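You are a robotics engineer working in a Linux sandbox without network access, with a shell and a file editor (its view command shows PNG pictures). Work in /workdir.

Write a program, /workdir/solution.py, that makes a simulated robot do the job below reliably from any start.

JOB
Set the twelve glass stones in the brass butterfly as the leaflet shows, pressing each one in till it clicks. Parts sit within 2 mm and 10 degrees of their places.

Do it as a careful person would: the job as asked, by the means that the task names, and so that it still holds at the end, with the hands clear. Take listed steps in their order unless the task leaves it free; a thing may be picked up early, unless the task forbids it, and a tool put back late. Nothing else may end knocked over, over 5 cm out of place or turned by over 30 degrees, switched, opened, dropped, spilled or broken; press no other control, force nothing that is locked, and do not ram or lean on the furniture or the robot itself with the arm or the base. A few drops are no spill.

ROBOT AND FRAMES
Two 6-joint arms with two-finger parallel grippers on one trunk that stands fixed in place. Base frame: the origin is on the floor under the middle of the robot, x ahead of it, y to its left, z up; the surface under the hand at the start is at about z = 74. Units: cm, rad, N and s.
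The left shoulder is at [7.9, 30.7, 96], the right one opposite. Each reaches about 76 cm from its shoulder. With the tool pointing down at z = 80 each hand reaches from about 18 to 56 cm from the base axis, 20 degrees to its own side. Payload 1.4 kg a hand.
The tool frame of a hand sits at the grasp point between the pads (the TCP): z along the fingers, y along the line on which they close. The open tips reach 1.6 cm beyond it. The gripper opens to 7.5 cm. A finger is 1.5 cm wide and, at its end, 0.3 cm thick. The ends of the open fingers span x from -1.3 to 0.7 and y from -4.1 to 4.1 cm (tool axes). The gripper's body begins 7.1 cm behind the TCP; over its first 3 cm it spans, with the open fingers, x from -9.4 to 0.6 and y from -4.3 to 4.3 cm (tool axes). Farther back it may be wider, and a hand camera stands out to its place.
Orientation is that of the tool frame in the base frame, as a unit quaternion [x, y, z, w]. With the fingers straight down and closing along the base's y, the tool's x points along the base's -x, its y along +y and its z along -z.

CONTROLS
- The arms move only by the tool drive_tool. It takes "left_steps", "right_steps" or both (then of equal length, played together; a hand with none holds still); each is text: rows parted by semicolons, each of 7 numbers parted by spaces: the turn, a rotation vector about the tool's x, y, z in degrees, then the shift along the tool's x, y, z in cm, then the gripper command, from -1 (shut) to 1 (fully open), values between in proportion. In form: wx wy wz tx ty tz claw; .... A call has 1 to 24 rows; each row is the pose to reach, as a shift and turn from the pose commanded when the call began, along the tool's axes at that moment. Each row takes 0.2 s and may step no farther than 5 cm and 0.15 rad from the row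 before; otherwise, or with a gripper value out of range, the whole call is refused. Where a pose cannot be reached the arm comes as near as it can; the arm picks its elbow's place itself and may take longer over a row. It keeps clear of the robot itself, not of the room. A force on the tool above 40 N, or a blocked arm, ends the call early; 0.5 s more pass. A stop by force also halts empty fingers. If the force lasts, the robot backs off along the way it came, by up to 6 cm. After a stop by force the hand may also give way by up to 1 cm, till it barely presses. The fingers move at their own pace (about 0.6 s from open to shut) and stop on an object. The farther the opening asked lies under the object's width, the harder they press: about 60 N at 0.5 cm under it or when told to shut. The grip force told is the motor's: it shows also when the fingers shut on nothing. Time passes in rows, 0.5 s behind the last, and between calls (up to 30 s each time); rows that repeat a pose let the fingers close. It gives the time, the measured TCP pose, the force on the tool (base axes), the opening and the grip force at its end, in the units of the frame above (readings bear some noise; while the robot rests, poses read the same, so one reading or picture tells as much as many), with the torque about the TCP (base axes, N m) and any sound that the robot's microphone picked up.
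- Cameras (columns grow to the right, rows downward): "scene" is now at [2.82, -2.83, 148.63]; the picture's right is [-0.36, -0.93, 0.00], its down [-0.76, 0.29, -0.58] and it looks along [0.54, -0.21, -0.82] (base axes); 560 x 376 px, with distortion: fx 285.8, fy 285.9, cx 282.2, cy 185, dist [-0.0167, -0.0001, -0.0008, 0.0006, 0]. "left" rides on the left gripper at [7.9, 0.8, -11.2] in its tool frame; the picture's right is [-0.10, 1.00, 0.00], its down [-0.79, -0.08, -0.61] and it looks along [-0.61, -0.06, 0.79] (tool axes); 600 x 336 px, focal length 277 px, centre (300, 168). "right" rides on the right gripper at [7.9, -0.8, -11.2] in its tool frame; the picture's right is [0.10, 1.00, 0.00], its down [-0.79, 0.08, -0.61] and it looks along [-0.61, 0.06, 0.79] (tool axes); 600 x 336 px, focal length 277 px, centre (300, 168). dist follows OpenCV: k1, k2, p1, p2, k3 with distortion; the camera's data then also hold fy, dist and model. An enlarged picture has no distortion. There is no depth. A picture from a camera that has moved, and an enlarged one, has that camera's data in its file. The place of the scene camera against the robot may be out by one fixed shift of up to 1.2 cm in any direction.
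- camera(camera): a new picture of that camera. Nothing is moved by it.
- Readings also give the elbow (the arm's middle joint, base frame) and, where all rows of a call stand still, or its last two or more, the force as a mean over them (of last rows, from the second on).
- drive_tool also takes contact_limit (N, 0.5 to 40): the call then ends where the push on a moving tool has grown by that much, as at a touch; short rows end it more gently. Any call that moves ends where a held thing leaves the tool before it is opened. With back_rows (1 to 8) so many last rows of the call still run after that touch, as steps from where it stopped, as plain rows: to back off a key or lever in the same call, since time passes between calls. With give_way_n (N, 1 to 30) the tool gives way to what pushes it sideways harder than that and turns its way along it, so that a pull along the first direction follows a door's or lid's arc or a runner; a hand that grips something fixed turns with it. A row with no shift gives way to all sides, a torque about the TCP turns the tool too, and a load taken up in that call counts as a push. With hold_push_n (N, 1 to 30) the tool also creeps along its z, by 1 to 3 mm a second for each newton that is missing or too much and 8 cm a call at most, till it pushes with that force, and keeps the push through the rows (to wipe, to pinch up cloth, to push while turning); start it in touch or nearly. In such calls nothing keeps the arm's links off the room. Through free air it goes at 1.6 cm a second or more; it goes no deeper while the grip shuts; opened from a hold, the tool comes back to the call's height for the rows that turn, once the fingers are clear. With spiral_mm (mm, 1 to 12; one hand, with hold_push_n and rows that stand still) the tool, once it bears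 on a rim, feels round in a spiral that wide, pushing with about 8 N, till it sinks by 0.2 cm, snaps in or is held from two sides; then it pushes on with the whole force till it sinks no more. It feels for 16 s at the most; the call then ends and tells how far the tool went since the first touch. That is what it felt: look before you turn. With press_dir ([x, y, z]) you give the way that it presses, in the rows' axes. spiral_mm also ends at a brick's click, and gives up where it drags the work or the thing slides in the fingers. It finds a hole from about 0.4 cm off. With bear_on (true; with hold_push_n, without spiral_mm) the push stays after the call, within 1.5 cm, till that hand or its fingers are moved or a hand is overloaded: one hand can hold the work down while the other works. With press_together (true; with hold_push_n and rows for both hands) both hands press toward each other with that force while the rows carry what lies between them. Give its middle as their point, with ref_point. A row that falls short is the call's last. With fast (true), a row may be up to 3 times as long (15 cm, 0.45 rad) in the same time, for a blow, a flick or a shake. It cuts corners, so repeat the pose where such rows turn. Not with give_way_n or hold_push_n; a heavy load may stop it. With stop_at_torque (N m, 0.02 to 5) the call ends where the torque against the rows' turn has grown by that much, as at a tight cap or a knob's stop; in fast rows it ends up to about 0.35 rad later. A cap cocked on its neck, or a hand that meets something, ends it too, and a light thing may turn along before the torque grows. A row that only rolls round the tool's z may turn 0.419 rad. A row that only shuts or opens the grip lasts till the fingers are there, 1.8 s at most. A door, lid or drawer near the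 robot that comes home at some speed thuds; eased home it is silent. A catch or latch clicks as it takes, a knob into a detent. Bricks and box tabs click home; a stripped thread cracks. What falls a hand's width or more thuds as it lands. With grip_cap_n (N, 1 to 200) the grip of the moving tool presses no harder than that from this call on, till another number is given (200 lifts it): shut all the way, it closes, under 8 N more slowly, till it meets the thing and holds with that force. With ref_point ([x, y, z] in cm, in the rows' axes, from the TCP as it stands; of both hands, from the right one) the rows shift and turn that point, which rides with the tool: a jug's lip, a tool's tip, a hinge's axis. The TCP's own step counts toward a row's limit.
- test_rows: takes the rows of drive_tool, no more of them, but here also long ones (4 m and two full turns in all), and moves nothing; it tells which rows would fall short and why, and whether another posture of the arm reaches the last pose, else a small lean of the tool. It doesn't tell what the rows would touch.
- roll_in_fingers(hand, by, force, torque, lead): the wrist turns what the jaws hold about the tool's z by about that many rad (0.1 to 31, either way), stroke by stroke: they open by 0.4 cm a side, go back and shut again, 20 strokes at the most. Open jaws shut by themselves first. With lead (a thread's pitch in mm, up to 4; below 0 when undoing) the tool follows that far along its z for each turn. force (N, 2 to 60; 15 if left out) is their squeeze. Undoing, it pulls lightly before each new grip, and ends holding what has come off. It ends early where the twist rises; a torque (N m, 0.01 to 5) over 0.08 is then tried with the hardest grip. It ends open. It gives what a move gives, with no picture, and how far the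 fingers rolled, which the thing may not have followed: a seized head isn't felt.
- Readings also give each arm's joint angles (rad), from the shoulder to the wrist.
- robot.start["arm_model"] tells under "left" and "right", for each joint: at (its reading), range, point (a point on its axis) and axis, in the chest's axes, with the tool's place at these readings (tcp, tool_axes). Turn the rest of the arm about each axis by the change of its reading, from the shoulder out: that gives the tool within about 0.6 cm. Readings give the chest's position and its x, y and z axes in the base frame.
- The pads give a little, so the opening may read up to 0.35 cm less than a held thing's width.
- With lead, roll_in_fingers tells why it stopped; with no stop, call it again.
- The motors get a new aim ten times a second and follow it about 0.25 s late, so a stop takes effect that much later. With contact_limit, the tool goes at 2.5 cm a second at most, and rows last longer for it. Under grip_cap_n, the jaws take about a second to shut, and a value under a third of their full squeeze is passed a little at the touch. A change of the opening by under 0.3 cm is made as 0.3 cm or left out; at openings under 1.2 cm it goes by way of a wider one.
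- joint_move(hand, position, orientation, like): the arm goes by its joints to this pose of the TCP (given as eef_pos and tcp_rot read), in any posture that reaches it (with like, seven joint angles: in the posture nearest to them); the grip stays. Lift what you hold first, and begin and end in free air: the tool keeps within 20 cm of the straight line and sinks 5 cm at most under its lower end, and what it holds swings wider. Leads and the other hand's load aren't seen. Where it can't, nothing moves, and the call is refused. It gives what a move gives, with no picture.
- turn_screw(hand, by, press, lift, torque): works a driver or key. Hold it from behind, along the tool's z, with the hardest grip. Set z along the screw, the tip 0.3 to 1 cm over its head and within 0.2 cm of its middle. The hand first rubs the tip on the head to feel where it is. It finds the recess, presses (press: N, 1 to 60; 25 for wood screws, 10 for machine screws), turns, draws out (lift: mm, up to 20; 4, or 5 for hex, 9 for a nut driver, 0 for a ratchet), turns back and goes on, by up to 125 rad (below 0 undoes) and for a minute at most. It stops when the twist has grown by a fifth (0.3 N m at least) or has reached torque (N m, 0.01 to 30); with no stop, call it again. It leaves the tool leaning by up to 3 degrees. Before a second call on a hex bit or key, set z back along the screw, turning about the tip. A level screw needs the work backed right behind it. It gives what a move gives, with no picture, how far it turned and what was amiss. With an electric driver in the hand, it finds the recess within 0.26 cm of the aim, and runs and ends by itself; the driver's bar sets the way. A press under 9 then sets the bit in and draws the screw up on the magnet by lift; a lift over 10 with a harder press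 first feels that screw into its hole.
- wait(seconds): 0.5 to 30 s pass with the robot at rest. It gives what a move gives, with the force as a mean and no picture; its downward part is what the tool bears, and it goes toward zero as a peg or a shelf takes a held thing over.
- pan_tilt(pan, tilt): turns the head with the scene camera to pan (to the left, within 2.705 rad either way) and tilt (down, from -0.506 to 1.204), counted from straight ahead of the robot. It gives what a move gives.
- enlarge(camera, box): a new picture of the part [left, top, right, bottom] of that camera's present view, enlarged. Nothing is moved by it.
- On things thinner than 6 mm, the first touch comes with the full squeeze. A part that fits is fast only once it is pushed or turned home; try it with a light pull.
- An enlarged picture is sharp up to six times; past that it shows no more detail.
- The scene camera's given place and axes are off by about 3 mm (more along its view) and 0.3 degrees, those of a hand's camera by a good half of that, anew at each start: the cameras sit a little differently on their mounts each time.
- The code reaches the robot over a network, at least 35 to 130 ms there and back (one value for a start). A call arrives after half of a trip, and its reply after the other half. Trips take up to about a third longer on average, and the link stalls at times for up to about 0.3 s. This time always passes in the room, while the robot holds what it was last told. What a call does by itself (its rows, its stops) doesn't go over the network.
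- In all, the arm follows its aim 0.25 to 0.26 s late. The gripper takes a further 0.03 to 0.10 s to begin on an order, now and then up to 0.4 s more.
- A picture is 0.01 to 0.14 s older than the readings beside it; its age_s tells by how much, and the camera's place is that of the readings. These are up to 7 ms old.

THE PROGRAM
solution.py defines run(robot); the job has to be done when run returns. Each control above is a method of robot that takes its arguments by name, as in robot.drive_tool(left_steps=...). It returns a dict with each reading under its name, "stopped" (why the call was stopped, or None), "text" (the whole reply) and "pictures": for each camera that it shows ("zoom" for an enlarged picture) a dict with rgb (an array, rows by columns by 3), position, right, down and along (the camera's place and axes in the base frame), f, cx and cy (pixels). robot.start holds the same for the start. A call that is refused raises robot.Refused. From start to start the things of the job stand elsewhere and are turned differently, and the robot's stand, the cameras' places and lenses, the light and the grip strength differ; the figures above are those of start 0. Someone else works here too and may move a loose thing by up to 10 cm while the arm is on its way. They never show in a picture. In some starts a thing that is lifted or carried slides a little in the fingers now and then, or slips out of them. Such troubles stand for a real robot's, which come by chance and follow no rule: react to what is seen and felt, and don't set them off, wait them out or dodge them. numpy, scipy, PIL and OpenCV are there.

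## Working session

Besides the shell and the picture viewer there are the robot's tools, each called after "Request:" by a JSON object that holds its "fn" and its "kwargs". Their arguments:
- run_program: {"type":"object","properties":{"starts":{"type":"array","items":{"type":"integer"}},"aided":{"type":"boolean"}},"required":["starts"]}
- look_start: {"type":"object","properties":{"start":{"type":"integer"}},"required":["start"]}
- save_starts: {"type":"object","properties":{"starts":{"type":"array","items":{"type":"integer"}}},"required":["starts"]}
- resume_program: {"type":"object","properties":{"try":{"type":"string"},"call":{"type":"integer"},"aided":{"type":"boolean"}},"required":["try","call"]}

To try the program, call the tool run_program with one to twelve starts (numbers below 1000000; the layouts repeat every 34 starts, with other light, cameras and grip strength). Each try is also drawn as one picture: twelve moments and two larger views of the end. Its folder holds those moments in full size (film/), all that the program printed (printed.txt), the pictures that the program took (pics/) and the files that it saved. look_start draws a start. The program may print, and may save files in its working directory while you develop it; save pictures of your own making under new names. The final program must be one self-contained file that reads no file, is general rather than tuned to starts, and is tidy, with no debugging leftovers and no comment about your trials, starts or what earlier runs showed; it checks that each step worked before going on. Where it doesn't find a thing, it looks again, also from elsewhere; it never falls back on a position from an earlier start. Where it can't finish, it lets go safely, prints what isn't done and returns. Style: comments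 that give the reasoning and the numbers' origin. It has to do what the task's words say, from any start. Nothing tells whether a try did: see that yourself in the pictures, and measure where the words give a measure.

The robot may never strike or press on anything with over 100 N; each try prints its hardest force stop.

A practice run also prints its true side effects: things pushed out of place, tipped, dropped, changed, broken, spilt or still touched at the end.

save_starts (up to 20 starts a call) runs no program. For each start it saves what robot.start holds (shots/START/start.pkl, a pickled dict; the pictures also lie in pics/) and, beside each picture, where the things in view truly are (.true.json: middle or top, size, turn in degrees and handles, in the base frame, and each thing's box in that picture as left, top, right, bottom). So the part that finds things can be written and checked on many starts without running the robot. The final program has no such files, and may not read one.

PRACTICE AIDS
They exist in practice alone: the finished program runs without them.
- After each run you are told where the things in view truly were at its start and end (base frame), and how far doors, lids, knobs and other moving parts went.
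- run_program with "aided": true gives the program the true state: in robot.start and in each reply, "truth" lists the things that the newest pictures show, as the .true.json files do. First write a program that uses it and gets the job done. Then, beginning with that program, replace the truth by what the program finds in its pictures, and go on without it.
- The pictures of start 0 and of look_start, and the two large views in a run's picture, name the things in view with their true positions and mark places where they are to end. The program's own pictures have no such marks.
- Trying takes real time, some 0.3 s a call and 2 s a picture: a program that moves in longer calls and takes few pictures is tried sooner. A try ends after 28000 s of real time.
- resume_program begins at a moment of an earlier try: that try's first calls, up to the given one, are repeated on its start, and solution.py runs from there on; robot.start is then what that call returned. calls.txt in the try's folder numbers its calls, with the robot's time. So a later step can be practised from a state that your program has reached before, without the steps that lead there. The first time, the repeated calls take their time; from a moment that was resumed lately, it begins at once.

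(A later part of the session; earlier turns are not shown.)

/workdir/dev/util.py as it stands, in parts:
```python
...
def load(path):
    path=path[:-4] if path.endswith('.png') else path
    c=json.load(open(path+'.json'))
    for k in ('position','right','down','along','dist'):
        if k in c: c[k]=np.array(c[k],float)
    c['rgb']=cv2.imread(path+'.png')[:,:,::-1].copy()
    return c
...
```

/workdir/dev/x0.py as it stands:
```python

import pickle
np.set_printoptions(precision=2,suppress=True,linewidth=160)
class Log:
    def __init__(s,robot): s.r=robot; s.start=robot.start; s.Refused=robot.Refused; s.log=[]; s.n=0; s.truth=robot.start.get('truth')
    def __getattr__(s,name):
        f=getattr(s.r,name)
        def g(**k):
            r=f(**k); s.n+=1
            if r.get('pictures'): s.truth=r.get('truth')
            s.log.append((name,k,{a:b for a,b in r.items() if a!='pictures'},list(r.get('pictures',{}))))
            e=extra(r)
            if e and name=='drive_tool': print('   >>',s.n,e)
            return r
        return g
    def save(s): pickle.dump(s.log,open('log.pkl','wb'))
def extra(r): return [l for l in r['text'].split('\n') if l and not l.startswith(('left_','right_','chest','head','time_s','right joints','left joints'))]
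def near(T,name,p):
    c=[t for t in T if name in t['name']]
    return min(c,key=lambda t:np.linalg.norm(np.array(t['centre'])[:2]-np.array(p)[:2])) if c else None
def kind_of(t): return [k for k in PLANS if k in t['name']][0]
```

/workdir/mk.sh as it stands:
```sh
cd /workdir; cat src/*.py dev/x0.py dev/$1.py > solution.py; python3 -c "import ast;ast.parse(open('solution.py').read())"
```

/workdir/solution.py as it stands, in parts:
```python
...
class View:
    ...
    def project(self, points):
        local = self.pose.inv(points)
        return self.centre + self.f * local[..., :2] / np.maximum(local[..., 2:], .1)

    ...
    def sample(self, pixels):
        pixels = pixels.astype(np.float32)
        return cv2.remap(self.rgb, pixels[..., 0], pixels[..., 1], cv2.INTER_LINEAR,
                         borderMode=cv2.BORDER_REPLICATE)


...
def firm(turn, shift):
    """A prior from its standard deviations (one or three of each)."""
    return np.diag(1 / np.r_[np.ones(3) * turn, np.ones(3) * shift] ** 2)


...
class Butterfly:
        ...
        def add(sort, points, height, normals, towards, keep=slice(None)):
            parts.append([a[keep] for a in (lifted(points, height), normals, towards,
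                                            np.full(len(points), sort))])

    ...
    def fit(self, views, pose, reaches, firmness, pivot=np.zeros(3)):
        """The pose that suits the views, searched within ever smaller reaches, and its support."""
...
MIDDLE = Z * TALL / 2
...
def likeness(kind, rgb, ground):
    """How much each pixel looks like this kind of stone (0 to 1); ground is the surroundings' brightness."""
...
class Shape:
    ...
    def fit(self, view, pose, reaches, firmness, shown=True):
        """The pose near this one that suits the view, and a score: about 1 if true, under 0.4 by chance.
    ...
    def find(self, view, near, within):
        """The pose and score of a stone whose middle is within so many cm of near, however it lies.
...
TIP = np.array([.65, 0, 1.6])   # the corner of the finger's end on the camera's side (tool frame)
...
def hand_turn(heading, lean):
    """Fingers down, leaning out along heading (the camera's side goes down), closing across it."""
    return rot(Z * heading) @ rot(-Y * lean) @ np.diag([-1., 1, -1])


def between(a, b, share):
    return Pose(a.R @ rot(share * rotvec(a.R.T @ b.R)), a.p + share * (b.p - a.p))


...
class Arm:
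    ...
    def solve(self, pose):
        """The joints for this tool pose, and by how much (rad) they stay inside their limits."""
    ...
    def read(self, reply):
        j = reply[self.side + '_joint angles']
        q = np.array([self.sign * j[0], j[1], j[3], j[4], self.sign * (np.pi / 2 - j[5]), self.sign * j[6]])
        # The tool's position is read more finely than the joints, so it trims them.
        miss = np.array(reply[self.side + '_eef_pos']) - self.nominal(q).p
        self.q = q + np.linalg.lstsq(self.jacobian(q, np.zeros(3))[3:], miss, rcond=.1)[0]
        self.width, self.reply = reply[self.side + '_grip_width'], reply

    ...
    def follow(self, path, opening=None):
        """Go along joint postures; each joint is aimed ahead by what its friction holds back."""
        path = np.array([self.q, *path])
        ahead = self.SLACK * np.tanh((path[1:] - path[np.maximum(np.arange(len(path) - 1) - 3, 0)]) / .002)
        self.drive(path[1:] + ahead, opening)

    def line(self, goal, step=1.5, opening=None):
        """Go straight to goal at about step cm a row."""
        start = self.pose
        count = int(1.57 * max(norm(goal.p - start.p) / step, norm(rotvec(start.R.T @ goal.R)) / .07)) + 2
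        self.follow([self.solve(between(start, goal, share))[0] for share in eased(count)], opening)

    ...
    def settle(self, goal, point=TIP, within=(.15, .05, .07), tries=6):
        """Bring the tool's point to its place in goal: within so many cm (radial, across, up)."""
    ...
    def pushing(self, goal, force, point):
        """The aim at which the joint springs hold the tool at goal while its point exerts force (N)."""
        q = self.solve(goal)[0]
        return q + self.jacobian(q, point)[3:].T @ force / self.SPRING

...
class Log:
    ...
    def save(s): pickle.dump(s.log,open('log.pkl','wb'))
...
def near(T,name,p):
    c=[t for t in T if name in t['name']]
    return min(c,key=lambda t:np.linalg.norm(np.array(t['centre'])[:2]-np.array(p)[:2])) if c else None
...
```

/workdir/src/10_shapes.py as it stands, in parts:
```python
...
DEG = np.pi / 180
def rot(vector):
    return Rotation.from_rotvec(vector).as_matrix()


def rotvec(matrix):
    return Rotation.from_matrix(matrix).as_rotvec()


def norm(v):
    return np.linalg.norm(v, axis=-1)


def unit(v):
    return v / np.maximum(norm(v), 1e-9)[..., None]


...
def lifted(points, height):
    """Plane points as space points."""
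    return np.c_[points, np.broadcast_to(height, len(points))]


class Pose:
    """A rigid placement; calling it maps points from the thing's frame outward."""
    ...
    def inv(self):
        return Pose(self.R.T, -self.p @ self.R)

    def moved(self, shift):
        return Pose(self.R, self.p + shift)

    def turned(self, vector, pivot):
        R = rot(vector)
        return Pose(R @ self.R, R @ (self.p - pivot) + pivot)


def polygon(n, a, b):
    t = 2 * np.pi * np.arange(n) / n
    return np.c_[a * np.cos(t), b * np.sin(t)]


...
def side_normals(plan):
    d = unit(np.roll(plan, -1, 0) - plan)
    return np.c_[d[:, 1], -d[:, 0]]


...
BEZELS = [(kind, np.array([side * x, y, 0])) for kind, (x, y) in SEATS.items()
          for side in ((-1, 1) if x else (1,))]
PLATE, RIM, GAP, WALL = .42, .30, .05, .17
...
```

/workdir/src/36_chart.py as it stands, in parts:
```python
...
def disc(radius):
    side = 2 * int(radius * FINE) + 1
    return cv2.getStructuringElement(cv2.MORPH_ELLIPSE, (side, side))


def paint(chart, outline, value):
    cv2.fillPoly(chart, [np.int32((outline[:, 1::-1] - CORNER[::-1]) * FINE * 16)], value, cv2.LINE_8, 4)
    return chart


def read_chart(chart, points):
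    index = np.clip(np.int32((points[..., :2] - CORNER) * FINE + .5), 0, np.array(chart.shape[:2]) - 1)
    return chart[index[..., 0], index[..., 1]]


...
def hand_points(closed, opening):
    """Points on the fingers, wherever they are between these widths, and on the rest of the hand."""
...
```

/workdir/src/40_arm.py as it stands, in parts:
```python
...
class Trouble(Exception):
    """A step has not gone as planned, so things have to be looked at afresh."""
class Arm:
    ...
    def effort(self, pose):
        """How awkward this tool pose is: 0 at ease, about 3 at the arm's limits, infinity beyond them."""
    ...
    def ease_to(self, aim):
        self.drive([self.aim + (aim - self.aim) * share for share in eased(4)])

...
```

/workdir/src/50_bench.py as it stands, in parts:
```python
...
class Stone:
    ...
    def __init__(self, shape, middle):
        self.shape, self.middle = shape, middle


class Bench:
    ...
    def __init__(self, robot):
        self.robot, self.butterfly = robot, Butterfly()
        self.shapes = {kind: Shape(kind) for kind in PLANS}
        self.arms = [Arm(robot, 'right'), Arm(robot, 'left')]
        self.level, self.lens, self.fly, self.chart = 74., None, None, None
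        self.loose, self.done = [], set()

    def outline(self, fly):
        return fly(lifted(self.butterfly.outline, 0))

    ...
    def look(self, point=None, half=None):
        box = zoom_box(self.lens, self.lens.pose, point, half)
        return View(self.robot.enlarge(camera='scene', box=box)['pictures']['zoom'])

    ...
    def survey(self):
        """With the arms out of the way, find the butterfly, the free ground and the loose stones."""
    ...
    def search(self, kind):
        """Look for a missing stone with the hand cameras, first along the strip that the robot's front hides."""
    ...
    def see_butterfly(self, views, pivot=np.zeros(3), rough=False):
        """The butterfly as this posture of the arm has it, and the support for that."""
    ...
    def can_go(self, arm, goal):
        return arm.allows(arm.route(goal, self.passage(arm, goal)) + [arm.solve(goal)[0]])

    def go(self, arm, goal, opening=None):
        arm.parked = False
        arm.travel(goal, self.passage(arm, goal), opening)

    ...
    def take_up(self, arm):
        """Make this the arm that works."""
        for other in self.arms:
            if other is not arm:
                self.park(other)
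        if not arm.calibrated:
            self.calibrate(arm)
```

```bash
cd /workdir; cat > src/60_job.py <<'E'


# ---------------------------------------------------------------- taking and putting down stones

GIRDLE = Z * .56          # the middle of a stone's upright sides
LEANS = np.arange(-36, 47, 4.1) * DEG   # beyond these the gripper's body or its camera meets the table
PLAY = 1.1                # how much wider than a stone the fingers are opened


def grip_pose(lean, height):
    """The tool closing along y, its pads centred over the origin and their lowest point at this height."""
    R = hand_turn(0, lean)
    middle = np.array([np.interp(lean / DEG, [-35, -20, 0, 45], [-.9, -.55, .05, .6]), 0, TIP[2]])
    lowest = min((R @ TIP)[2], (R @ (TIP - 1.2 * X))[2])
    return Pose(R, [-(R @ middle)[0], 0, height - lowest])


def tilt_of(R):
    return np.arccos(np.clip(R[2, 2], -1, 1)) / DEG


def unrest(shape, R):
    """The work left when a stone is let go like this: none upright, one turn on its side, two on its crown.

    Up to about 40 degrees its weight lies over its foot, so that it drops upright.
    """
    height = -((shape.corners - MIDDLE) @ R[2]).min()
    return np.interp(tilt_of(R), [0, 15, 28, 45, 90, 102, 125, 180], [0, .3, 2, 8, 10, 12, 18, 20]) + 2 * height


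class Hands(Bench):
    def __init__(self, robot):
        super().__init__(robot)
        self.load = None                # (arm, stone, its pose in the tool's frame) while one is held
        self.reserved = np.zeros(CELLS.shape[:2], np.uint8)

    def distance(self, arm, point):
        return norm((point - arm.base)[:2])

    def bearing(self, arm, point):
        return np.arctan2(point[1] - arm.base[1], point[0] - arm.base[0])

    def arm_for(self, point):
        """The right arm, unless the point is well out for it and nearer to the left."""
        right, left = self.arms
        return right if self.distance(right, point) < max(56, self.distance(left, point) + 2) else left

    def first_allowed(self, arm, options):
        """Of options (cost, tool pose, ...) the cheapest that the robot agrees to go to."""
        options = sorted((option for option in options if option[0] < np.inf), key=lambda option: option[0])
        return next((option for option in options[:40] if self.can_go(arm, option[1])), None)

    # -- looking at a stone

    def hover(self, arm, stone):
        """Bring the camera to 16 cm from the stone, with the fingers above it and out of the line of sight."""
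        relief, fingers, options = self.relief(stone), hand_points(5, 5), []
        for turn in np.arange(-105, 106, 15) * DEG:
            for lean in LEANS[::2]:
                R = hand_turn(self.bearing(arm, stone.middle) + turn, lean)
                for height in (3.5, 6):
                    pose = Pose(R, stone.middle + Z * height - R @ (TIP + Z - X))
                    options.append((arm.effort(pose) + relief.cost(pose.moved(-Z), fingers) + height / 3, pose))
        option = self.first_allowed(arm, options)
        if option:
            self.go(arm, option[1], 5)
        return option

    def identify(self, stone, view):
        shape = stone.shape
        pose, score = shape.find(view, stone.middle, 1.5)
        colour = likeness(shape.kind, view.sample(view.project(pose(shape.points * .6 + MIDDLE * .4))[None]), view.ground)
        note(' found', shape.kind, pose(MIDDLE), 'tilt %.0f score %.2f colour %.2f' % (tilt_of(pose.R), score, colour.mean()), truth(self, shape.kind, pose(MIDDLE)))
        if score < .45 or colour.mean() < .3:
            raise Trouble(f'the {shape.kind} stone is not where it was seen')
        return pose

    def see_held(self, arm, shape, held, view, benefit):
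        """The stone's pose in the fingers and its score; it differs from held only for so much benefit."""
        view = copy.copy(view)
        view.pose = arm.pose.inv @ view.pose
        shown = np.abs(held(shape.points)[:, 1]) < arm.width / 2 - .08   # the pads hide the rest
        fits = [shape.fit(view, held, (), None, shown)]
        fits.append(shape.fit(view, held, (.3, .2, .12, .08, .06, .06), firm(.05, .3), shown))
        # Between the pads it can have slid along them and turned about the line on which they close.
        chance, slid = np.random.default_rng(0), []
        for _ in range(40):
            pose = held.turned(Y * chance.normal(0, .22), held(MIDDLE)).moved(chance.normal(0, [.25, .02, .25]))
            slid.append(shape.fit(view, pose, (.25, .15, .1, .07, .06), firm([.04, .1, .04], [.3, .05, .3]), shown))
        ranks = [fits[0][1] + benefit, fits[1][1]] + [score - .2 for _, score in slid]
        return (fits + slid)[np.argmax(ranks)]

    # -- planning

    def seating(self, arm, shape, held, bezel, relief):
        """The cost and the pose on the butterfly of the best way to set a stone that is held like this."""
        width = shape.width(held.R[1])
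        fingers, best = hand_points(width, width + PLAY), (np.inf, None)
        if held.inv(fingers)[:, 2].min() < RIM + .12:   # the fingers would land on the rim first
            return best
        for twin in shape.twins:
            place = twin.moved(BEZELS[bezel][1])
            pose = self.fly @ place @ held.inv
            cost = 1.5 * arm.effort(pose)
            if cost < best[0]:
                best = min(best, (cost + relief.cost(pose.moved(.15 * Z), fingers), place), key=lambda way: way[0])
        return best

    def grasps(self, arm, stone, pose, bezel):
        """All ways to take the stone, as (cost, tool pose, opening), counting the work that each leaves."""
        shape, relief = stone.shape, self.relief(stone)
        error = relief.error(pose(np.r_[shape.points, shape.corners]))
        tilt, leaves, options = tilt_of(pose.R), {}, []
        axes = [(side, 0) for side in shape.sides] + [(Z, 1), (-Z, 1)]
        if shape.kind == 'green' and 55 < tilt < 125:   # on its side it offers only its corners
            axes += [(corner, 0) for corner in unit(lifted(shape.plan, 0))]
        for axis, penalty in axes:
            closing = pose.R @ axis
            if abs(closing[2]) > np.sin(32 * DEG):
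                continue
            # The fingers close level and turn the stone's faces square to them.
            level = unit(closing * [1, 1, 0])
            squared = pose.turned(np.cross(closing, level) * 1.03, pose(GIRDLE))
            up = Z if 55 < tilt < 125 or axis[2] else squared.R[:, 2] * np.sign(squared.R[2, 2])
            up = unit(up - (up @ level) * level)
            frame = Pose(np.stack([np.cross(level, up), level, up], 1), pose(MIDDLE if axis[2] else GIRDLE))
            width = shape.width(axis)
            opening = max(width, 2 * np.abs((pose(shape.corners) - frame.p) @ level).max()) + PLAY
            fingers = hand_points(width, opening)
            penalty += 6 * closing[2] ** 2 + (shape.kind == 'purple') * (width > 2) + (shape.kind == 'black') * (width > 2) * .5
            slant = np.arcsin(frame.R[2, 0])
            # An upright stone is taken high enough to clear the rim; others are taken round their middle.
            for lean, shallow in itertools.product(LEANS, (0, .17)):
                tool = frame @ grip_pose(lean - slant, shallow - .35 * (tilt > 55))
                cost = penalty + 6 * shallow + arm.effort(tool)
                if cost < np.inf:
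                    cost += relief.cost(tool.moved(-error * Z), fingers)
                if cost < np.inf:
                    held = tool.inv @ squared
                    key = tuple(np.round(np.r_[held.R[:, 2], held(MIDDLE), width], 2))
                    if key not in leaves:
                        leaves[key] = 4 + 2 * stone.moves + min(unrest(shape, hand_turn(0, other) @ held.R)
                                                                + 1.5 * (other - 15 * DEG) ** 2 for other in LEANS)
                        if bezel is not None:
                            leaves[key] = min(leaves[key], self.seating(arm, shape, held, bezel, relief)[0])
                    options.append((cost + leaves[key] + 1.5 * stone.tried(tool), tool, opening, held))
        return options

    def resting_places(self, arm, stone, then):
        """Free spots on the table or the board, within easy reach of this arm and of the arm then."""
        taken = paint(self.reserved.copy(), self.outline(self.fly), 1)
        for other in self.loose:
            if other is not stone:
                paint(taken, other.middle[:2] + polygon(16, 1, 1) * other.shape.radius, 1)
        spots = []
        for ground, height in ((self.chart.table & ~self.chart.board, 0), (self.chart.board, BOARD)):
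            room = cv2.distanceTransform(np.pad(ground & ~taken, 1), cv2.DIST_L2, 5)[1:-1, 1:-1] / FINE
            grid = np.s_[::2 * FINE, ::2 * FINE]
            for place, free in zip(CELLS[grid][room[grid] > 2.5], room[grid][room[grid] > 2.5]):
                spot = np.r_[place, self.level + height]
                cost = (abs(self.distance(arm, spot) - 40) / 6 + max(0, self.distance(then, spot) - 48) / 2
                        + max(0, 32 - spot[0]) / 4 + max(0, 5 - free) + norm(spot - arm.pose.p) / 30)
                spots.append((cost, spot))
        chosen = []
        for cost, spot in sorted(spots, key=lambda spot: spot[0]):
            if len(chosen) < 12 and all(norm(spot - other) > 3.5 for _, other in chosen):
                chosen.append((cost, spot))
        return chosen

    # -- acting

    def pick(self, arm, stone, bezel):
        """Take the stone; False if this arm has no way to."""
        shape = stone.shape
        self.take_up(arm)
        if not self.hover(arm, stone):
            return False
        pose = self.identify(stone, arm.look(stone.middle, 3.2))
        for _ in range(3):
            stone.middle = pose(MIDDLE)
            options = []
            for cost, tool, opening, held in self.grasps(arm, stone, pose, bezel):
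                rise = pose(shape.corners)[:, 2].max() + .8 - tool([TIP, TIP - 1.2 * X])[:, 2].min()
                options.append((cost, tool, opening, held, rise))
            option = self.first_allowed(arm, options)
            if not option:
                return False
            cost, tool, opening, held, rise = option
            note('  grasp cost %.1f lean %.0f q' % (cost, -np.arcsin(tool.R[2, 0]) / DEG), arm.solve(tool)[0], 'width %.1f' % shape.width(held.R[1]))
            # A second look from just above the grasp leaves little to the arm's errors.
            self.go(arm, tool.moved(Z * rise), opening)
            arm.settle(tool.moved(Z * rise), within=(.3, .15, .3), tries=2)
            view = arm.look(stone.middle, 3.2)
            again, score = shape.fit(view, pose, (.4, .3, .2, .12, .08, .06), firm(.08, .5))
            note('  again', again(MIDDLE) - pose(MIDDLE), 'tilt %.0f score %.2f' % (tilt_of(again.R), score))
            if score > .7 and norm(rotvec(again.R @ pose.R.T)) < 12 * DEG:
                break
            again = self.identify(stone, view)
            twin = min((again @ twin for twin in shape.twins), key=lambda twin: norm(rotvec(twin.R @ pose.R.T)))
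            if norm(rotvec(twin.R @ pose.R.T)) < 12 * DEG:
                again = twin
                break
            pose = again
        else:
            raise Trouble(f'the views of the {shape.kind} stone disagree')
        tool = tool.turned(Z * rotvec(again.R @ pose.R.T)[2] * (len(shape.twins) < 16), pose(GIRDLE))
        tool = tool.moved(again(GIRDLE) - pose(GIRDLE))
        self.failures.append(tool)
        arm.line(tool, .4)
        arm.settle(tool)
        held = arm.pose.inv @ tool @ held
        held.p[1] -= held(MIDDLE)[1]
        arm.grip(0)
        note('  width %.2f' % arm.width, arm.pose(TIP) - tool(TIP))
        if arm.width < 1:
            raise Trouble(f'the fingers missed the {shape.kind} stone')
        self.load = arm, stone, held
        arm.line(arm.pose.moved(Z * 2.5))
        self.check_load(arm.look((arm.pose @ held)(MIDDLE), 3), -1)
        self.failures.pop()
        return True

    def check_load(self, view, benefit):
        arm, stone, held = self.load
        if arm.width < 1:
            raise Trouble(f'the {stone.shape.kind} stone has slipped out')
        seen, score = self.see_held(arm, stone.shape, held, view, benefit)
        note('  held', rel(held, seen), 'score %.2f' % score)
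        if score < .4:
            raise Trouble(f'the {stone.shape.kind} stone does not sit in the fingers as it should')
        self.load = arm, stone, seen

    def put_down(self, then=None):
        """Put the held stone on a free spot, as nearly upright as the hand can lean."""
        arm, stone, held = self.load
        shape, relief, fingers = stone.shape, self.relief(stone), hand_points(arm.width, arm.width + PLAY)
        leans = sorted(LEANS, key=lambda lean: unrest(shape, hand_turn(0, lean) @ held.R) + 1.5 * (lean - 15 * DEG) ** 2)
        for lean in leans:
            upright = tilt_of(hand_turn(0, lean) @ held.R) < 35
            options = []
            for cost, spot in self.resting_places(arm, stone, then if upright and then else arm):
                for turn in np.arange(-90, 91, 30) * DEG:
                    R = hand_turn(self.bearing(arm, spot) + turn, lean)
                    lowest = min((held(shape.corners) @ R[2]).min(), (fingers @ R[2]).min() - .1)
                    tool = Pose(R, spot - R @ held(MIDDLE) * [1, 1, 0] - lowest * Z)
                    # A stone that needs another turn needs room for the hand to lean both ways.
                    later = [] if upright else [Pose(rot(Z * (self.bearing(arm, spot) + turn)), spot) @ grip_pose(other, .4)
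                                                for other in LEANS[[1, -2]]]
                    options.append((cost + arm.effort(tool) + relief.cost(tool.moved(.2 * Z), fingers)
                                    + sum(min(5, arm.effort(pose) + relief.cost(pose, fingers)) for pose in later), tool))
            option = self.first_allowed(arm, options)
            if option:
                break
        else:
            raise Trouble('there is no room to put a stone down')
        tool = option[1]
        note('  put down at', (tool @ held)(MIDDLE), 'lean %.0f tilt %.0f cost %.1f' % (lean / DEG, tilt_of(tool.R @ held.R), option[0]))
        self.go(arm, tool.moved(Z * 1.2))
        # 3 N bend the joints by about 0.8 cm, more than the doubt about the ground's height.
        arm.follow([arm.pushing(tool.moved(Z * up), -force * Z, held(MIDDLE))
                    for up, force in ((.9, 0), (.6, 0), (.3, 0), (0, 0), (0, 1), (0, 2), (0, 2.5), (0, 2.5))])
        stone.middle, stone.moves = (arm.pose @ held)(MIDDLE), stone.moves + 1
        self.release(arm)

    def release(self, arm):
        self.load = None
        arm.ease_to(arm.q)
        arm.grip(arm.width + PLAY)
        arm.line(arm.pose.moved(Z * 3), .8)

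    def move(self, stone, bezel=None):
        """Take the stone and set it in the bezel if this grip allows it; else put it down in a better way."""
        setter = self.arm_for(stone.middle if bezel is None else self.seat(bezel))
        first = setter if self.distance(setter, stone.middle) < 57 else self.arm_for(stone.middle)
        for arm in sorted(self.arms, key=lambda arm: arm is not first):
            if self.distance(arm, stone.middle) < 69 and self.pick(arm, stone, bezel):
                if bezel is None or not self.insert(bezel):
                    self.put_down(setter)
                return
        raise Trouble(f'neither hand can get at the {stone.shape.kind} stone')


# ---------------------------------------------------------------- the job

class Job(Hands):
    def sight(self, arm, bezel, views):
        """The butterfly's pose as the arm, standing where it does, has to take it."""
        seat = BEZELS[bezel][1]
        fly, support = self.see_butterfly(views, seat)
        note('  sight', int(support), fly(seat) - self.fly(seat), (rotvec(fly.R @ self.fly.R.T) / DEG).round(1))
        if support < 100:
            raise Trouble('the butterfly is not where it was seen')
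        self.fly = Pose(rot(Z * rotvec(fly.R)[2]), np.r_[fly.p[:2], self.fly.p[2]])
        return fly

    def insert(self, bezel):
        """Set the held stone and press it till it clicks; False, with the stone still held, if that fails."""
        arm, stone, held = self.load
        shape = stone.shape
        for attempt in range(5):
            cost, place = self.seating(arm, shape, self.load[2], bezel, self.relief(stone))
            if cost > 5 + 2 * stone.moves + unrest(shape, np.eye(3)):
                note('  no seating', cost)
                return False
            above = (self.fly @ place).moved(Z * 1.2) @ self.load[2].inv
            if attempt:
                arm.line(above, .5)
            else:
                note('  seating cost %.1f lean %.0f q' % (cost, -np.arcsin(above.R[2, 0]) / DEG), arm.solve(above)[0])
                self.go(arm, above)
            views = [arm.look(), arm.look(self.seat(bezel) + Z, 4)]
            self.check_load(views[1], .25)
            seat = self.sight(arm, bezel, views) @ place
            arm.clicked = False
            if not self.work_in(arm, shape, self.load[2], seat, self.leads(arm, stone, seat)):
                continue
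            self.press(arm, seat @ self.load[2].inv, self.load[2].p)
            note('  attempt', attempt, 'clicked', arm.clicked)
            if arm.clicked:
                self.done.add(bezel)
                self.loose.remove(stone)
                self.release(arm)
                return True
        return False

    def leads(self, arm, stone, seat):
        stone.attempts += 1
        ways = [rot(Z * (arm.q[0] + turn * DEG)) @ X for turn in (180, 90, 0, -90)]
        return np.roll(ways, 1 - stone.attempts, 0)

    def work_in(self, arm, shape, held, seat, leads):
        """Bring the stone into its bezel as one does by hand: one corner first, against the wall, then flat.

        The bezel leaves 0.05 cm of play and the arm errs by up to 0.15. Tilted by 0.2 rad and held back by
        0.25 cm, the corner surely lands inside; the forces are low enough not to drag the butterfly far.
        """
        relief, normals = self.relief(self.load[1]), side_normals(shape.plan)
        outward = lifted(unit(normals + np.roll(normals, 1, 0)), 0) @ seat.R.T
        slope = min(.2, .27 / shape.radius) if shape.kind == 'black' else .2
        for lead in leads:
            k = np.argmax(outward @ lead)
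            way, corner = outward[k], np.r_[shape.plan[k], 0]

            def at(tilt, back, up):
                return seat.turned(np.cross(Z, way) * slope * tilt, seat(corner)).moved(Z * up - way * .25 * back) @ held.inv

            if arm.effort(at(1, 1, .4)) + relief.cost(at(1, 1, .6), hand_points(arm.width, arm.width)) < 6:
                break
        else:
            slope = 0
        arm.line(at(1, 1, RIM + .15), .4)
        arm.settle(at(1, 1, RIM + .15), held(corner), (.12, .06, .12), 4)
        path = [(at(1, 1, up), 0 * Z) for up in (RIM + .1, RIM, RIM - .1)]
        path += [(at(1, 1, .15), -force * Z) for force in (.7, 1.4)]
        path += [(at(1, 1 - share, .15), 1.5 * (share * way - Z)) for share in (.3, .6, 1)]
        path += [(at(1, 0, .15), 1.5 * (rot(Z * turn * DEG) @ way - Z)) for turn in (30, 60, 30, -30, -60, -30, 0)]
        path += [(at(1 - share, 0, .15 * (1 - share)), (1.5 - .5 * share) * way - 1.5 * (1 + share) * Z)
                 for share in (.2, .4, .6, .8, 1, 1)]
        path += [(at(0, 0, 0), -3 * Z)] * 2
        arm.follow([arm.pushing(pose, force, held.p) for pose, force in path])
        return True

    def press(self, arm, tool, point):
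        """Press ever harder till the stone clicks: push fits take up to 25 N, and the robot stops at 40."""
        for force in (10, 16, 22, 28):
            if not arm.clicked:
                aim = arm.pushing(tool, -force * Z, point)
                arm.ease_to(aim + arm.SLACK * np.tanh((aim - arm.q) / .02))
                note('   press', force, arm.clicked, arm.reply[arm.side + '_force'], arm.pose(point) - tool(point))
        arm.ease_to(arm.q)

    def set_stone(self, bezel, attempt):
        """One step towards a stone in this bezel; True once it is there."""
        kind, seat = BEZELS[bezel][0], self.seat(bezel)
        if not any(stone.shape.kind == kind for stone in self.loose):
            self.search(kind)
        stone = min((stone for stone in self.loose if stone.shape.kind == kind), default=None,
                    key=lambda stone: norm(stone.middle - seat) - 100 * stone.moves)
        if not stone:
            raise Trouble(f'no {kind} stone is to be seen')
        # Other stones must leave room for the fingers, and more room if that was not enough.
        for other in self.loose:
            if other is not stone and norm((other.middle - seat)[:2]) < (
                    other.shape.radius + stone.shape.radius + 1.8 + 2 * max(0, stone.moves - 1)):
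                note(' clearing', other.shape.kind)
                self.move(other)
                return False
        self.move(stone, bezel)
        return bezel in self.done

    # -- moving the butterfly

    def span(self, fly):
        """How far the farthest bezel lies from the arm that is nearer to it."""
        seats = fly([seat for _, seat in BEZELS])
        return np.min([norm((seats - arm.base)[:, :2]) for arm in self.arms], 0).max()

    def sweep(self, target):
        swept = np.zeros_like(self.reserved)
        for share in np.linspace(0, 1, 8):
            paint(swept, self.outline(between(self.fly, target, share)), 1)
        return swept

    def in_the_way(self, target):
        new = self.sweep(target) & ~cv2.dilate(self.sweep(self.fly), disc(.4))
        room = cv2.distanceTransform(1 - new, cv2.DIST_L2, 5) / FINE
        return [stone for stone in self.loose if read_chart(room, stone.middle) < stone.shape.radius + .6]

    def bring_near(self, attempt):
        """Draw a far butterfly nearer: beyond 60 cm the hand has to lean by over 30 degrees to get there."""
        blocked = cv2.dilate(self.chart.board | self.chart.things | 1 - self.chart.top, disc(.8))
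        options = [(self.span(self.fly), self.fly)]
        for x, y, turn in itertools.product(np.arange(-12, 1), np.arange(-12, 13), (-15, 0, 15)):
            target = self.fly.turned(Z * turn * DEG, self.fly.p).moved([x, y, 0])
            cost = max(57, self.span(target)) + .15 * np.hypot(x, y) + .02 * abs(turn)
            if cost < options[0][0] and not any(read_chart(blocked, self.outline(between(self.fly, target, share))).any()
                                                for share in (1, .7, .4)):
                options.append((cost, target))
        options = sorted(options, key=lambda option: option[0])[:60]
        cost, target = min(options, key=lambda option: option[0] + .3 * len(self.in_the_way(option[1])))
        note('span %.1f -> %.1f' % (self.span(self.fly), self.span(target)), target.p - self.fly.p, 'turn %.0f' % (rotvec(target.R @ self.fly.R.T)[2] / DEG), [s.shape.kind for s in self.in_the_way(target)])
        if self.span(self.fly) < max(60, self.span(target) + 1.5):
            return True
        self.reserved = self.sweep(target)
        for stone in self.in_the_way(target):
            self.move(stone)
        self.reserved[:] = 0
        self.drag(target)
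        return False

    def put_back(self, attempt):
        """The butterfly ends where it lay, well within the 5 cm and 30 degrees allowed."""
        note('off home', self.fly.p - self.home.p)
        if norm(self.fly.p - self.home.p) < 3.5 and norm(rotvec(self.fly.R @ self.home.R.T)) < 20 * DEG:
            return True
        self.drag(self.home)
        return False

    def drag(self, target):
        """Slide the butterfly to target, holding it by the outer walls of a bezel."""
        relief, options = self.relief(), []
        for arm, (bezel, (kind, seat)) in itertools.product(self.arms, enumerate(BEZELS)):
            for side, lean in itertools.product(self.shapes[kind].sides, np.array([10, 20, 30]) * DEG):
                grip = Pose(np.stack([np.cross(side, Z), side, Z], 1), seat) @ grip_pose(lean, 0)
                width = self.shapes[kind].width(side) + 2 * (GAP + WALL)
                # A wide bezel near the middle holds the butterfly best against turning.
                cost = (arm.effort(self.fly @ grip) + arm.effort(target @ grip) + norm(seat) / 10 - width / 3
                        + 2 * (kind == 'purple') + (arm is not self.arms[0]))
                if cost < np.inf:
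                    cost += relief.cost((self.fly @ grip).moved(.2 * Z), hand_points(width + .8, width + PLAY)) / 2
                options.append((cost, arm, bezel, grip, width))
        cost, arm, bezel, grip, width = min(options, key=lambda option: option[0])
        note(' drag by', BEZELS[bezel][0], arm.side, 'cost %.1f' % cost)
        if cost == np.inf:
            raise Trouble('no bezel can be taken hold of')
        self.take_up(arm)
        self.go(arm, (self.fly @ grip).moved(2.2 * Z), width + PLAY)
        tool = self.sight(arm, bezel, [arm.look(), arm.look(self.seat(bezel), 4)]) @ grip
        arm.line(tool.moved(.5 * Z), .4)
        arm.settle(tool.moved(.5 * Z))
        arm.follow([arm.pushing(tool.moved(Z * up), -force * Z, TIP) for up, force in ((.3, 0), (.1, 0), (0, 1), (0, 2), (0, 2))])
        arm.grip(width - .5)
        note('  width %.2f of %.2f' % (arm.width, width))
        if abs(arm.width - width) < .35:
            goal = (target @ grip).moved(Z * (tool.p[2] - (target @ grip).p[2]))
            count = int(max(norm(goal.p - tool.p) / .3, norm(rotvec(goal.R @ tool.R.T)) / .02)) + 2
            arm.follow([arm.pushing(between(tool, goal, share), -1.5 * Z, TIP) for share in np.linspace(0, 1, count)])
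        self.release(arm)
        self.survey()

    # -- the whole

    def let_go(self):
        """After trouble: put down what is held, and lift the hands off whatever they touch."""
        for arm in self.arms:
            if self.load and self.load[0] is arm and arm.width > 1:
                try:
                    self.put_down()
                except (Trouble, self.robot.Refused) as trouble:
                    print(trouble)
            elif arm.pose.p[2] < self.level + 5:
                self.release(arm)
        self.load = None

    def persist(self, step, tries):
        """Repeat step till it says that it is done, looking afresh after any trouble."""
        for attempt in range(tries):
            try:
                if self.stale:
                    self.let_go()
                    self.survey()
                    self.stale = False
                if step(attempt):
                    return True
            except (Trouble, self.robot.Refused) as trouble:
                print(f'Looking afresh: {trouble}.')
                self.stale = True
        return False

    def run(self):
        self.stale = True
        if not self.persist(lambda attempt: True, 2):
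            print('Not done: the butterfly was not found.')
            return
        self.home = self.fly
        self.persist(self.bring_near, 4)
        for bezel, (kind, _) in enumerate(BEZELS):
            note('== bezel', bezel, kind)
            if not self.persist(functools.partial(self.set_stone, bezel), 14):
                print(f'Not done: a {kind} stone is not set.')
        self.stale = True
        self.persist(self.put_back, 4)
E
python3 - <<'E'
s=open('/workdir/src/10_shapes.py').read()
if 'import copy' not in s: s='import copy\nimport functools\nimport itertools\n\n'+s
open('/workdir/src/10_shapes.py','w').write(s)
s=open('/workdir/src/50_bench.py').read()
s=s.replace("        self.shape, self.middle = shape, middle\n","        self.shape, self.middle = shape, middle\n        self.moves = self.attempts = 0   # how often it has been put down, and tried in a bezel\n")
s=s.replace("        self.loose, self.done = [], set()\n","        self.loose, self.done, self.failures = [], set(), []\n")
open('/workdir/src/50_bench.py','w').write(s)
s=open('/workdir/src/60_job.py').read()
s=s.replace("options.append((cost + leaves[key] + 1.5 * stone.tried(tool), tool, opening, held))","""cost += 2 * sum(norm(tool.p - old.p) < 1.5 and norm(rotvec(tool.R @ old.R.T)) < .5 for old in self.failures)
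                    options.append((cost + leaves[key], tool, opening, held))""")
open('/workdir/src/60_job.py','w').write(s)
E
cat > dev/x5.py <<'E'
ROBOT=None
def note(*a): print('#%d'%(ROBOT.n if ROBOT else 0),*a)
def rel(a,b):
    d=a.inv@b; return '%s rot %s'%((b(MIDDLE)-a(MIDDLE)).round(2),(rotvec(b.R@a.R.T)/DEG).round(0))
def truth(B,kind,p):
    t=near(ROBOT.truth or [],kind+' stone',p) if ROBOT else None
    return 'TRUE %s %d'%(np.array(t['centre']),t['tilt']) if t else ''
def run(robot):
    global ROBOT
    import time,traceback
    ROBOT=robot=Log(robot); t0=time.time(); job=Job(robot)
    try: job.run()
    except Exception: traceback.print_exc(file=__import__('sys').stdout)
    finally: robot.save()
    print('.\n'*12+'END done',len(job.done),'calls',robot.n,'real %d'%(time.time()-t0),'cpu %d'%time.process_time())
E
sh mk.sh x5; wc solution.py
```

```text
 1639 10533 84852 solution.py
```

Request:
{"fn": "run_program", "kwargs": {"starts": [4], "aided": true}}

```text
start 4: the program ran to its end; ended at 1449 s after 1016 calls; force stops 1, the hardest at 40 N; side effects: none; picture: runs/013_start4/film.png
truly, at the start (base frame, cm): brass butterfly middle [52.2, -19.1, 74.3], turned -89.0 degrees; oval purple stone middle [26.5, -19.4, 75.5], turned -65.0 degrees; long black stone middle [45.5, -1.9, 74.7], turned 144.0 degrees; large round blue stone middle [26.9, 0.0, 75.5], turned 16.0 degrees; large round blue stone middle [36.4, 7.2, 75.2], turned 98.0 degrees; square pink stone middle [33.5, -7.5, 75.5], turned -70.0 degrees; square pink stone middle [61.7, 3.3, 74.7], turned 99.0 degrees; medium round red stone middle [48.8, 9.6, 74.7], turned 61.0 degrees; medium round red stone middle [34.2, -13.8, 75.5], turned 136.0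 degrees; six-sided green stone middle [44.6, -24.4, 75.2], turned 21.0 degrees; six-sided green stone middle [31.3, -35.1, 74.7], turned 4.0 degrees; small round white stone middle [24.1, -30.0, 74.7], turned -177.0 degrees; small round white stone middle [35.9, 15.6, 74.7], turned 2.0 degrees; beige bead board middle [29.7, -8.0, 74.4], turned -90.0 degrees; bracelet box middle [39.7, -39.5, 74.9], turned -4.0 degrees; brass candle holder middle [33.7, 22.5, 75.6], turned -90.0 degrees
truly, at the end (base frame, cm): brass butterfly middle [52.1, -18.9, 74.3], turned -89.0 degrees; oval purple stone middle [54.3, -18.9, 75.0], turned -89.0 degrees; long black stone middle [49.3, -19.0, 75.0], turned 90.0 degrees; large round blue stone middle [55.4, -24.1, 75.0], turned -44.0 degrees; large round blue stone middle [55.2, -13.7, 75.0], turned 114.0 degrees; square pink stone middle [58.4, -28.2, 75.1], turned 91.0 degrees; square pink stone middle [58.2, -9.6, 75.1], turned -88.0 degrees; medium round red stone middle [54.4, -9.6, 75.0], turned 23.0 degrees; medium round red stone middle [54.6, -28.2, 75.0], turned 113.0 degrees; six-sided green stone middle [48.4, -14.6, 75.0], turned 31.0 degrees; six-sided green stone middle [48.6, -23.4, 75.0], turned 91.0 degrees; small round white stone middle [45.3, -12.3, 75.0], turned -66.0 degrees; small round white stone middle [36.7, 19.3, 74.7], turned 10.0 degrees; pink mailer left front ear middle [26.5, -57.8, 74.1], turned to -0.0 degrees (shut 90.0, open 0.0); pink mailer front wall middle [26.4, -68.0, 74.1], turned to 0.0 degrees (shut 90.0, open 0.0); pink mailer left wall top middle [34.7, -53.0, 74.1], turned to -0.0 degrees (shut 90.0, open 0.0)
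truly, parts that move: pink mailer front wall turns from 90 (shut) to 0 (open) degrees: 0 at the start, 0 to 0 on the way, 0 at the end; pink mailer left outer wall turns from 90 (shut) to 0 (open) degrees: -0 at the start, -0 to -0 on the way, -0 at the end; pink mailer left wall top turns from 90 (shut) to 0 (open) degrees: -0 at the start, -0 to -0 on the way, -0 at the end; pink mailer left front ear turns from 90 (shut) to 0 (open) degrees: -0 at the start, -0 to -0 on the way, -0 at the end; pink mailer left inner wall turns from 90 (shut) to 0 (open) degrees: -0 at the start, -0 to -0 on the way, -0 at the end; pink mailer left lid wing turns from 90 (shut) to 0 (open) degrees: 0 at the start, 0 to 0 on the way, 0 at the end
 74.16] tilt 1 score 1.07 colour 1.00 TRUE [36.7 19.3 74.7] 0
Looking afresh: neither hand can get at the white stone.
   >> 927 ['stops so far: 1, the hardest at 40 N']
   >> 928 ['stops so far: 1, the hardest at 40 N']
#930 butterfly 0.63 806 [ 51.54 -19.68  73.4 ] -89.19129938223577
#940   stone white [36.5  18.67] 0.34
   >> 942 ['stops so far: 1, the hardest at 40 N']
   >> 943 ['stops so far: 1, the hardest at 40 N']
   >> 944 ['stops so far: 1, the hardest at 40 N']
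#945  found white [36.07 18.55 74.18] tilt 0 score 1.04 colour 1.00 TRUE [36.7 19.3 74.7] 0
Looking afresh: neither hand can get at the white stone.
   >> 946 ['stops so far: 1, the hardest at 40 N']
   >> 947 ['stops so far: 1, the hardest at 40 N']
#949 butterfly 0.63 805 [ 51.54 -19.68  73.4 ] -89.19229666182754
#959   stone white [36.5  18.67] 0.33
   >> 961 ['stops so far: 1, the hardest at 40 N']
   >> 962 ['stops so far: 1, the hardest at 40 N']
   >> 963 ['stops so far: 1, the hardest at 40 N']
#964  found white [36.04 18.54 74.17] tilt 0 score 1.03 colour 1.00 TRUE [36.7 19.3 74.7] 0
Looking afresh: neither hand can get at the white stone.
   >> 965 ['stops so far: 1, the hardest at 40 N']
   >> 966 ['stops so far: 1, the hardest at 40 N']
#968 butterfly 0.63 806 [ 51.55 -19.68  73.4 ] -89.19177932676611
#978   stone white [36.5  18.67] 0.33
   >> 980 ['stops so far: 1, the hardest at 40 N']
   >> 981 ['stops so far: 1, the hardest at 40 N']
   >> 982 ['stops so far: 1, the hardest at 40 N']
#983  found white [36.08 18.49 74.17] tilt 0 score 1.10 colour 1.00 TRUE [36.7 19.3 74.7] 0
Looking afresh: neither hand can get at the white stone.
   >> 984 ['stops so far: 1, the hardest at 40 N']
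   >> 985 ['stops so far: 1, the hardest at 40 N']
#987 butterfly 0.63 805 [ 51.55 -19.68  73.4 ] -89.19169107160504
#997   stone white [36.5  18.67] 0.34
   >> 999 ['stops so far: 1, the hardest at 40 N']
   >> 1000 ['stops so far: 1, the hardest at 40 N']
   >> 1001 ['stops so far: 1, the hardest at 40 N']
#1002  found white [36.05 18.52 74.17] tilt 0 score 1.08 colour 1.00 TRUE [36.7 19.3 74.7] 0
Looking afresh: neither hand can get at the white stone.
Not done: a white stone is not set.
   >> 1003 ['stops so far: 1, the hardest at 40 N']
   >> 1004 ['stops so far: 1, the hardest at 40 N']
#1006 butterfly 0.63 804 [ 51.54 -19.68  73.4 ] -89.19110375718618
#1016   stone white [36.5  18.67] 0.34
#1016 off home [-0.03  0.17 -0.  ]
.
.
.
.
.
.
.
.
.
.
.
.
END done 11 calls 1016 real 1565 cpu 169
```

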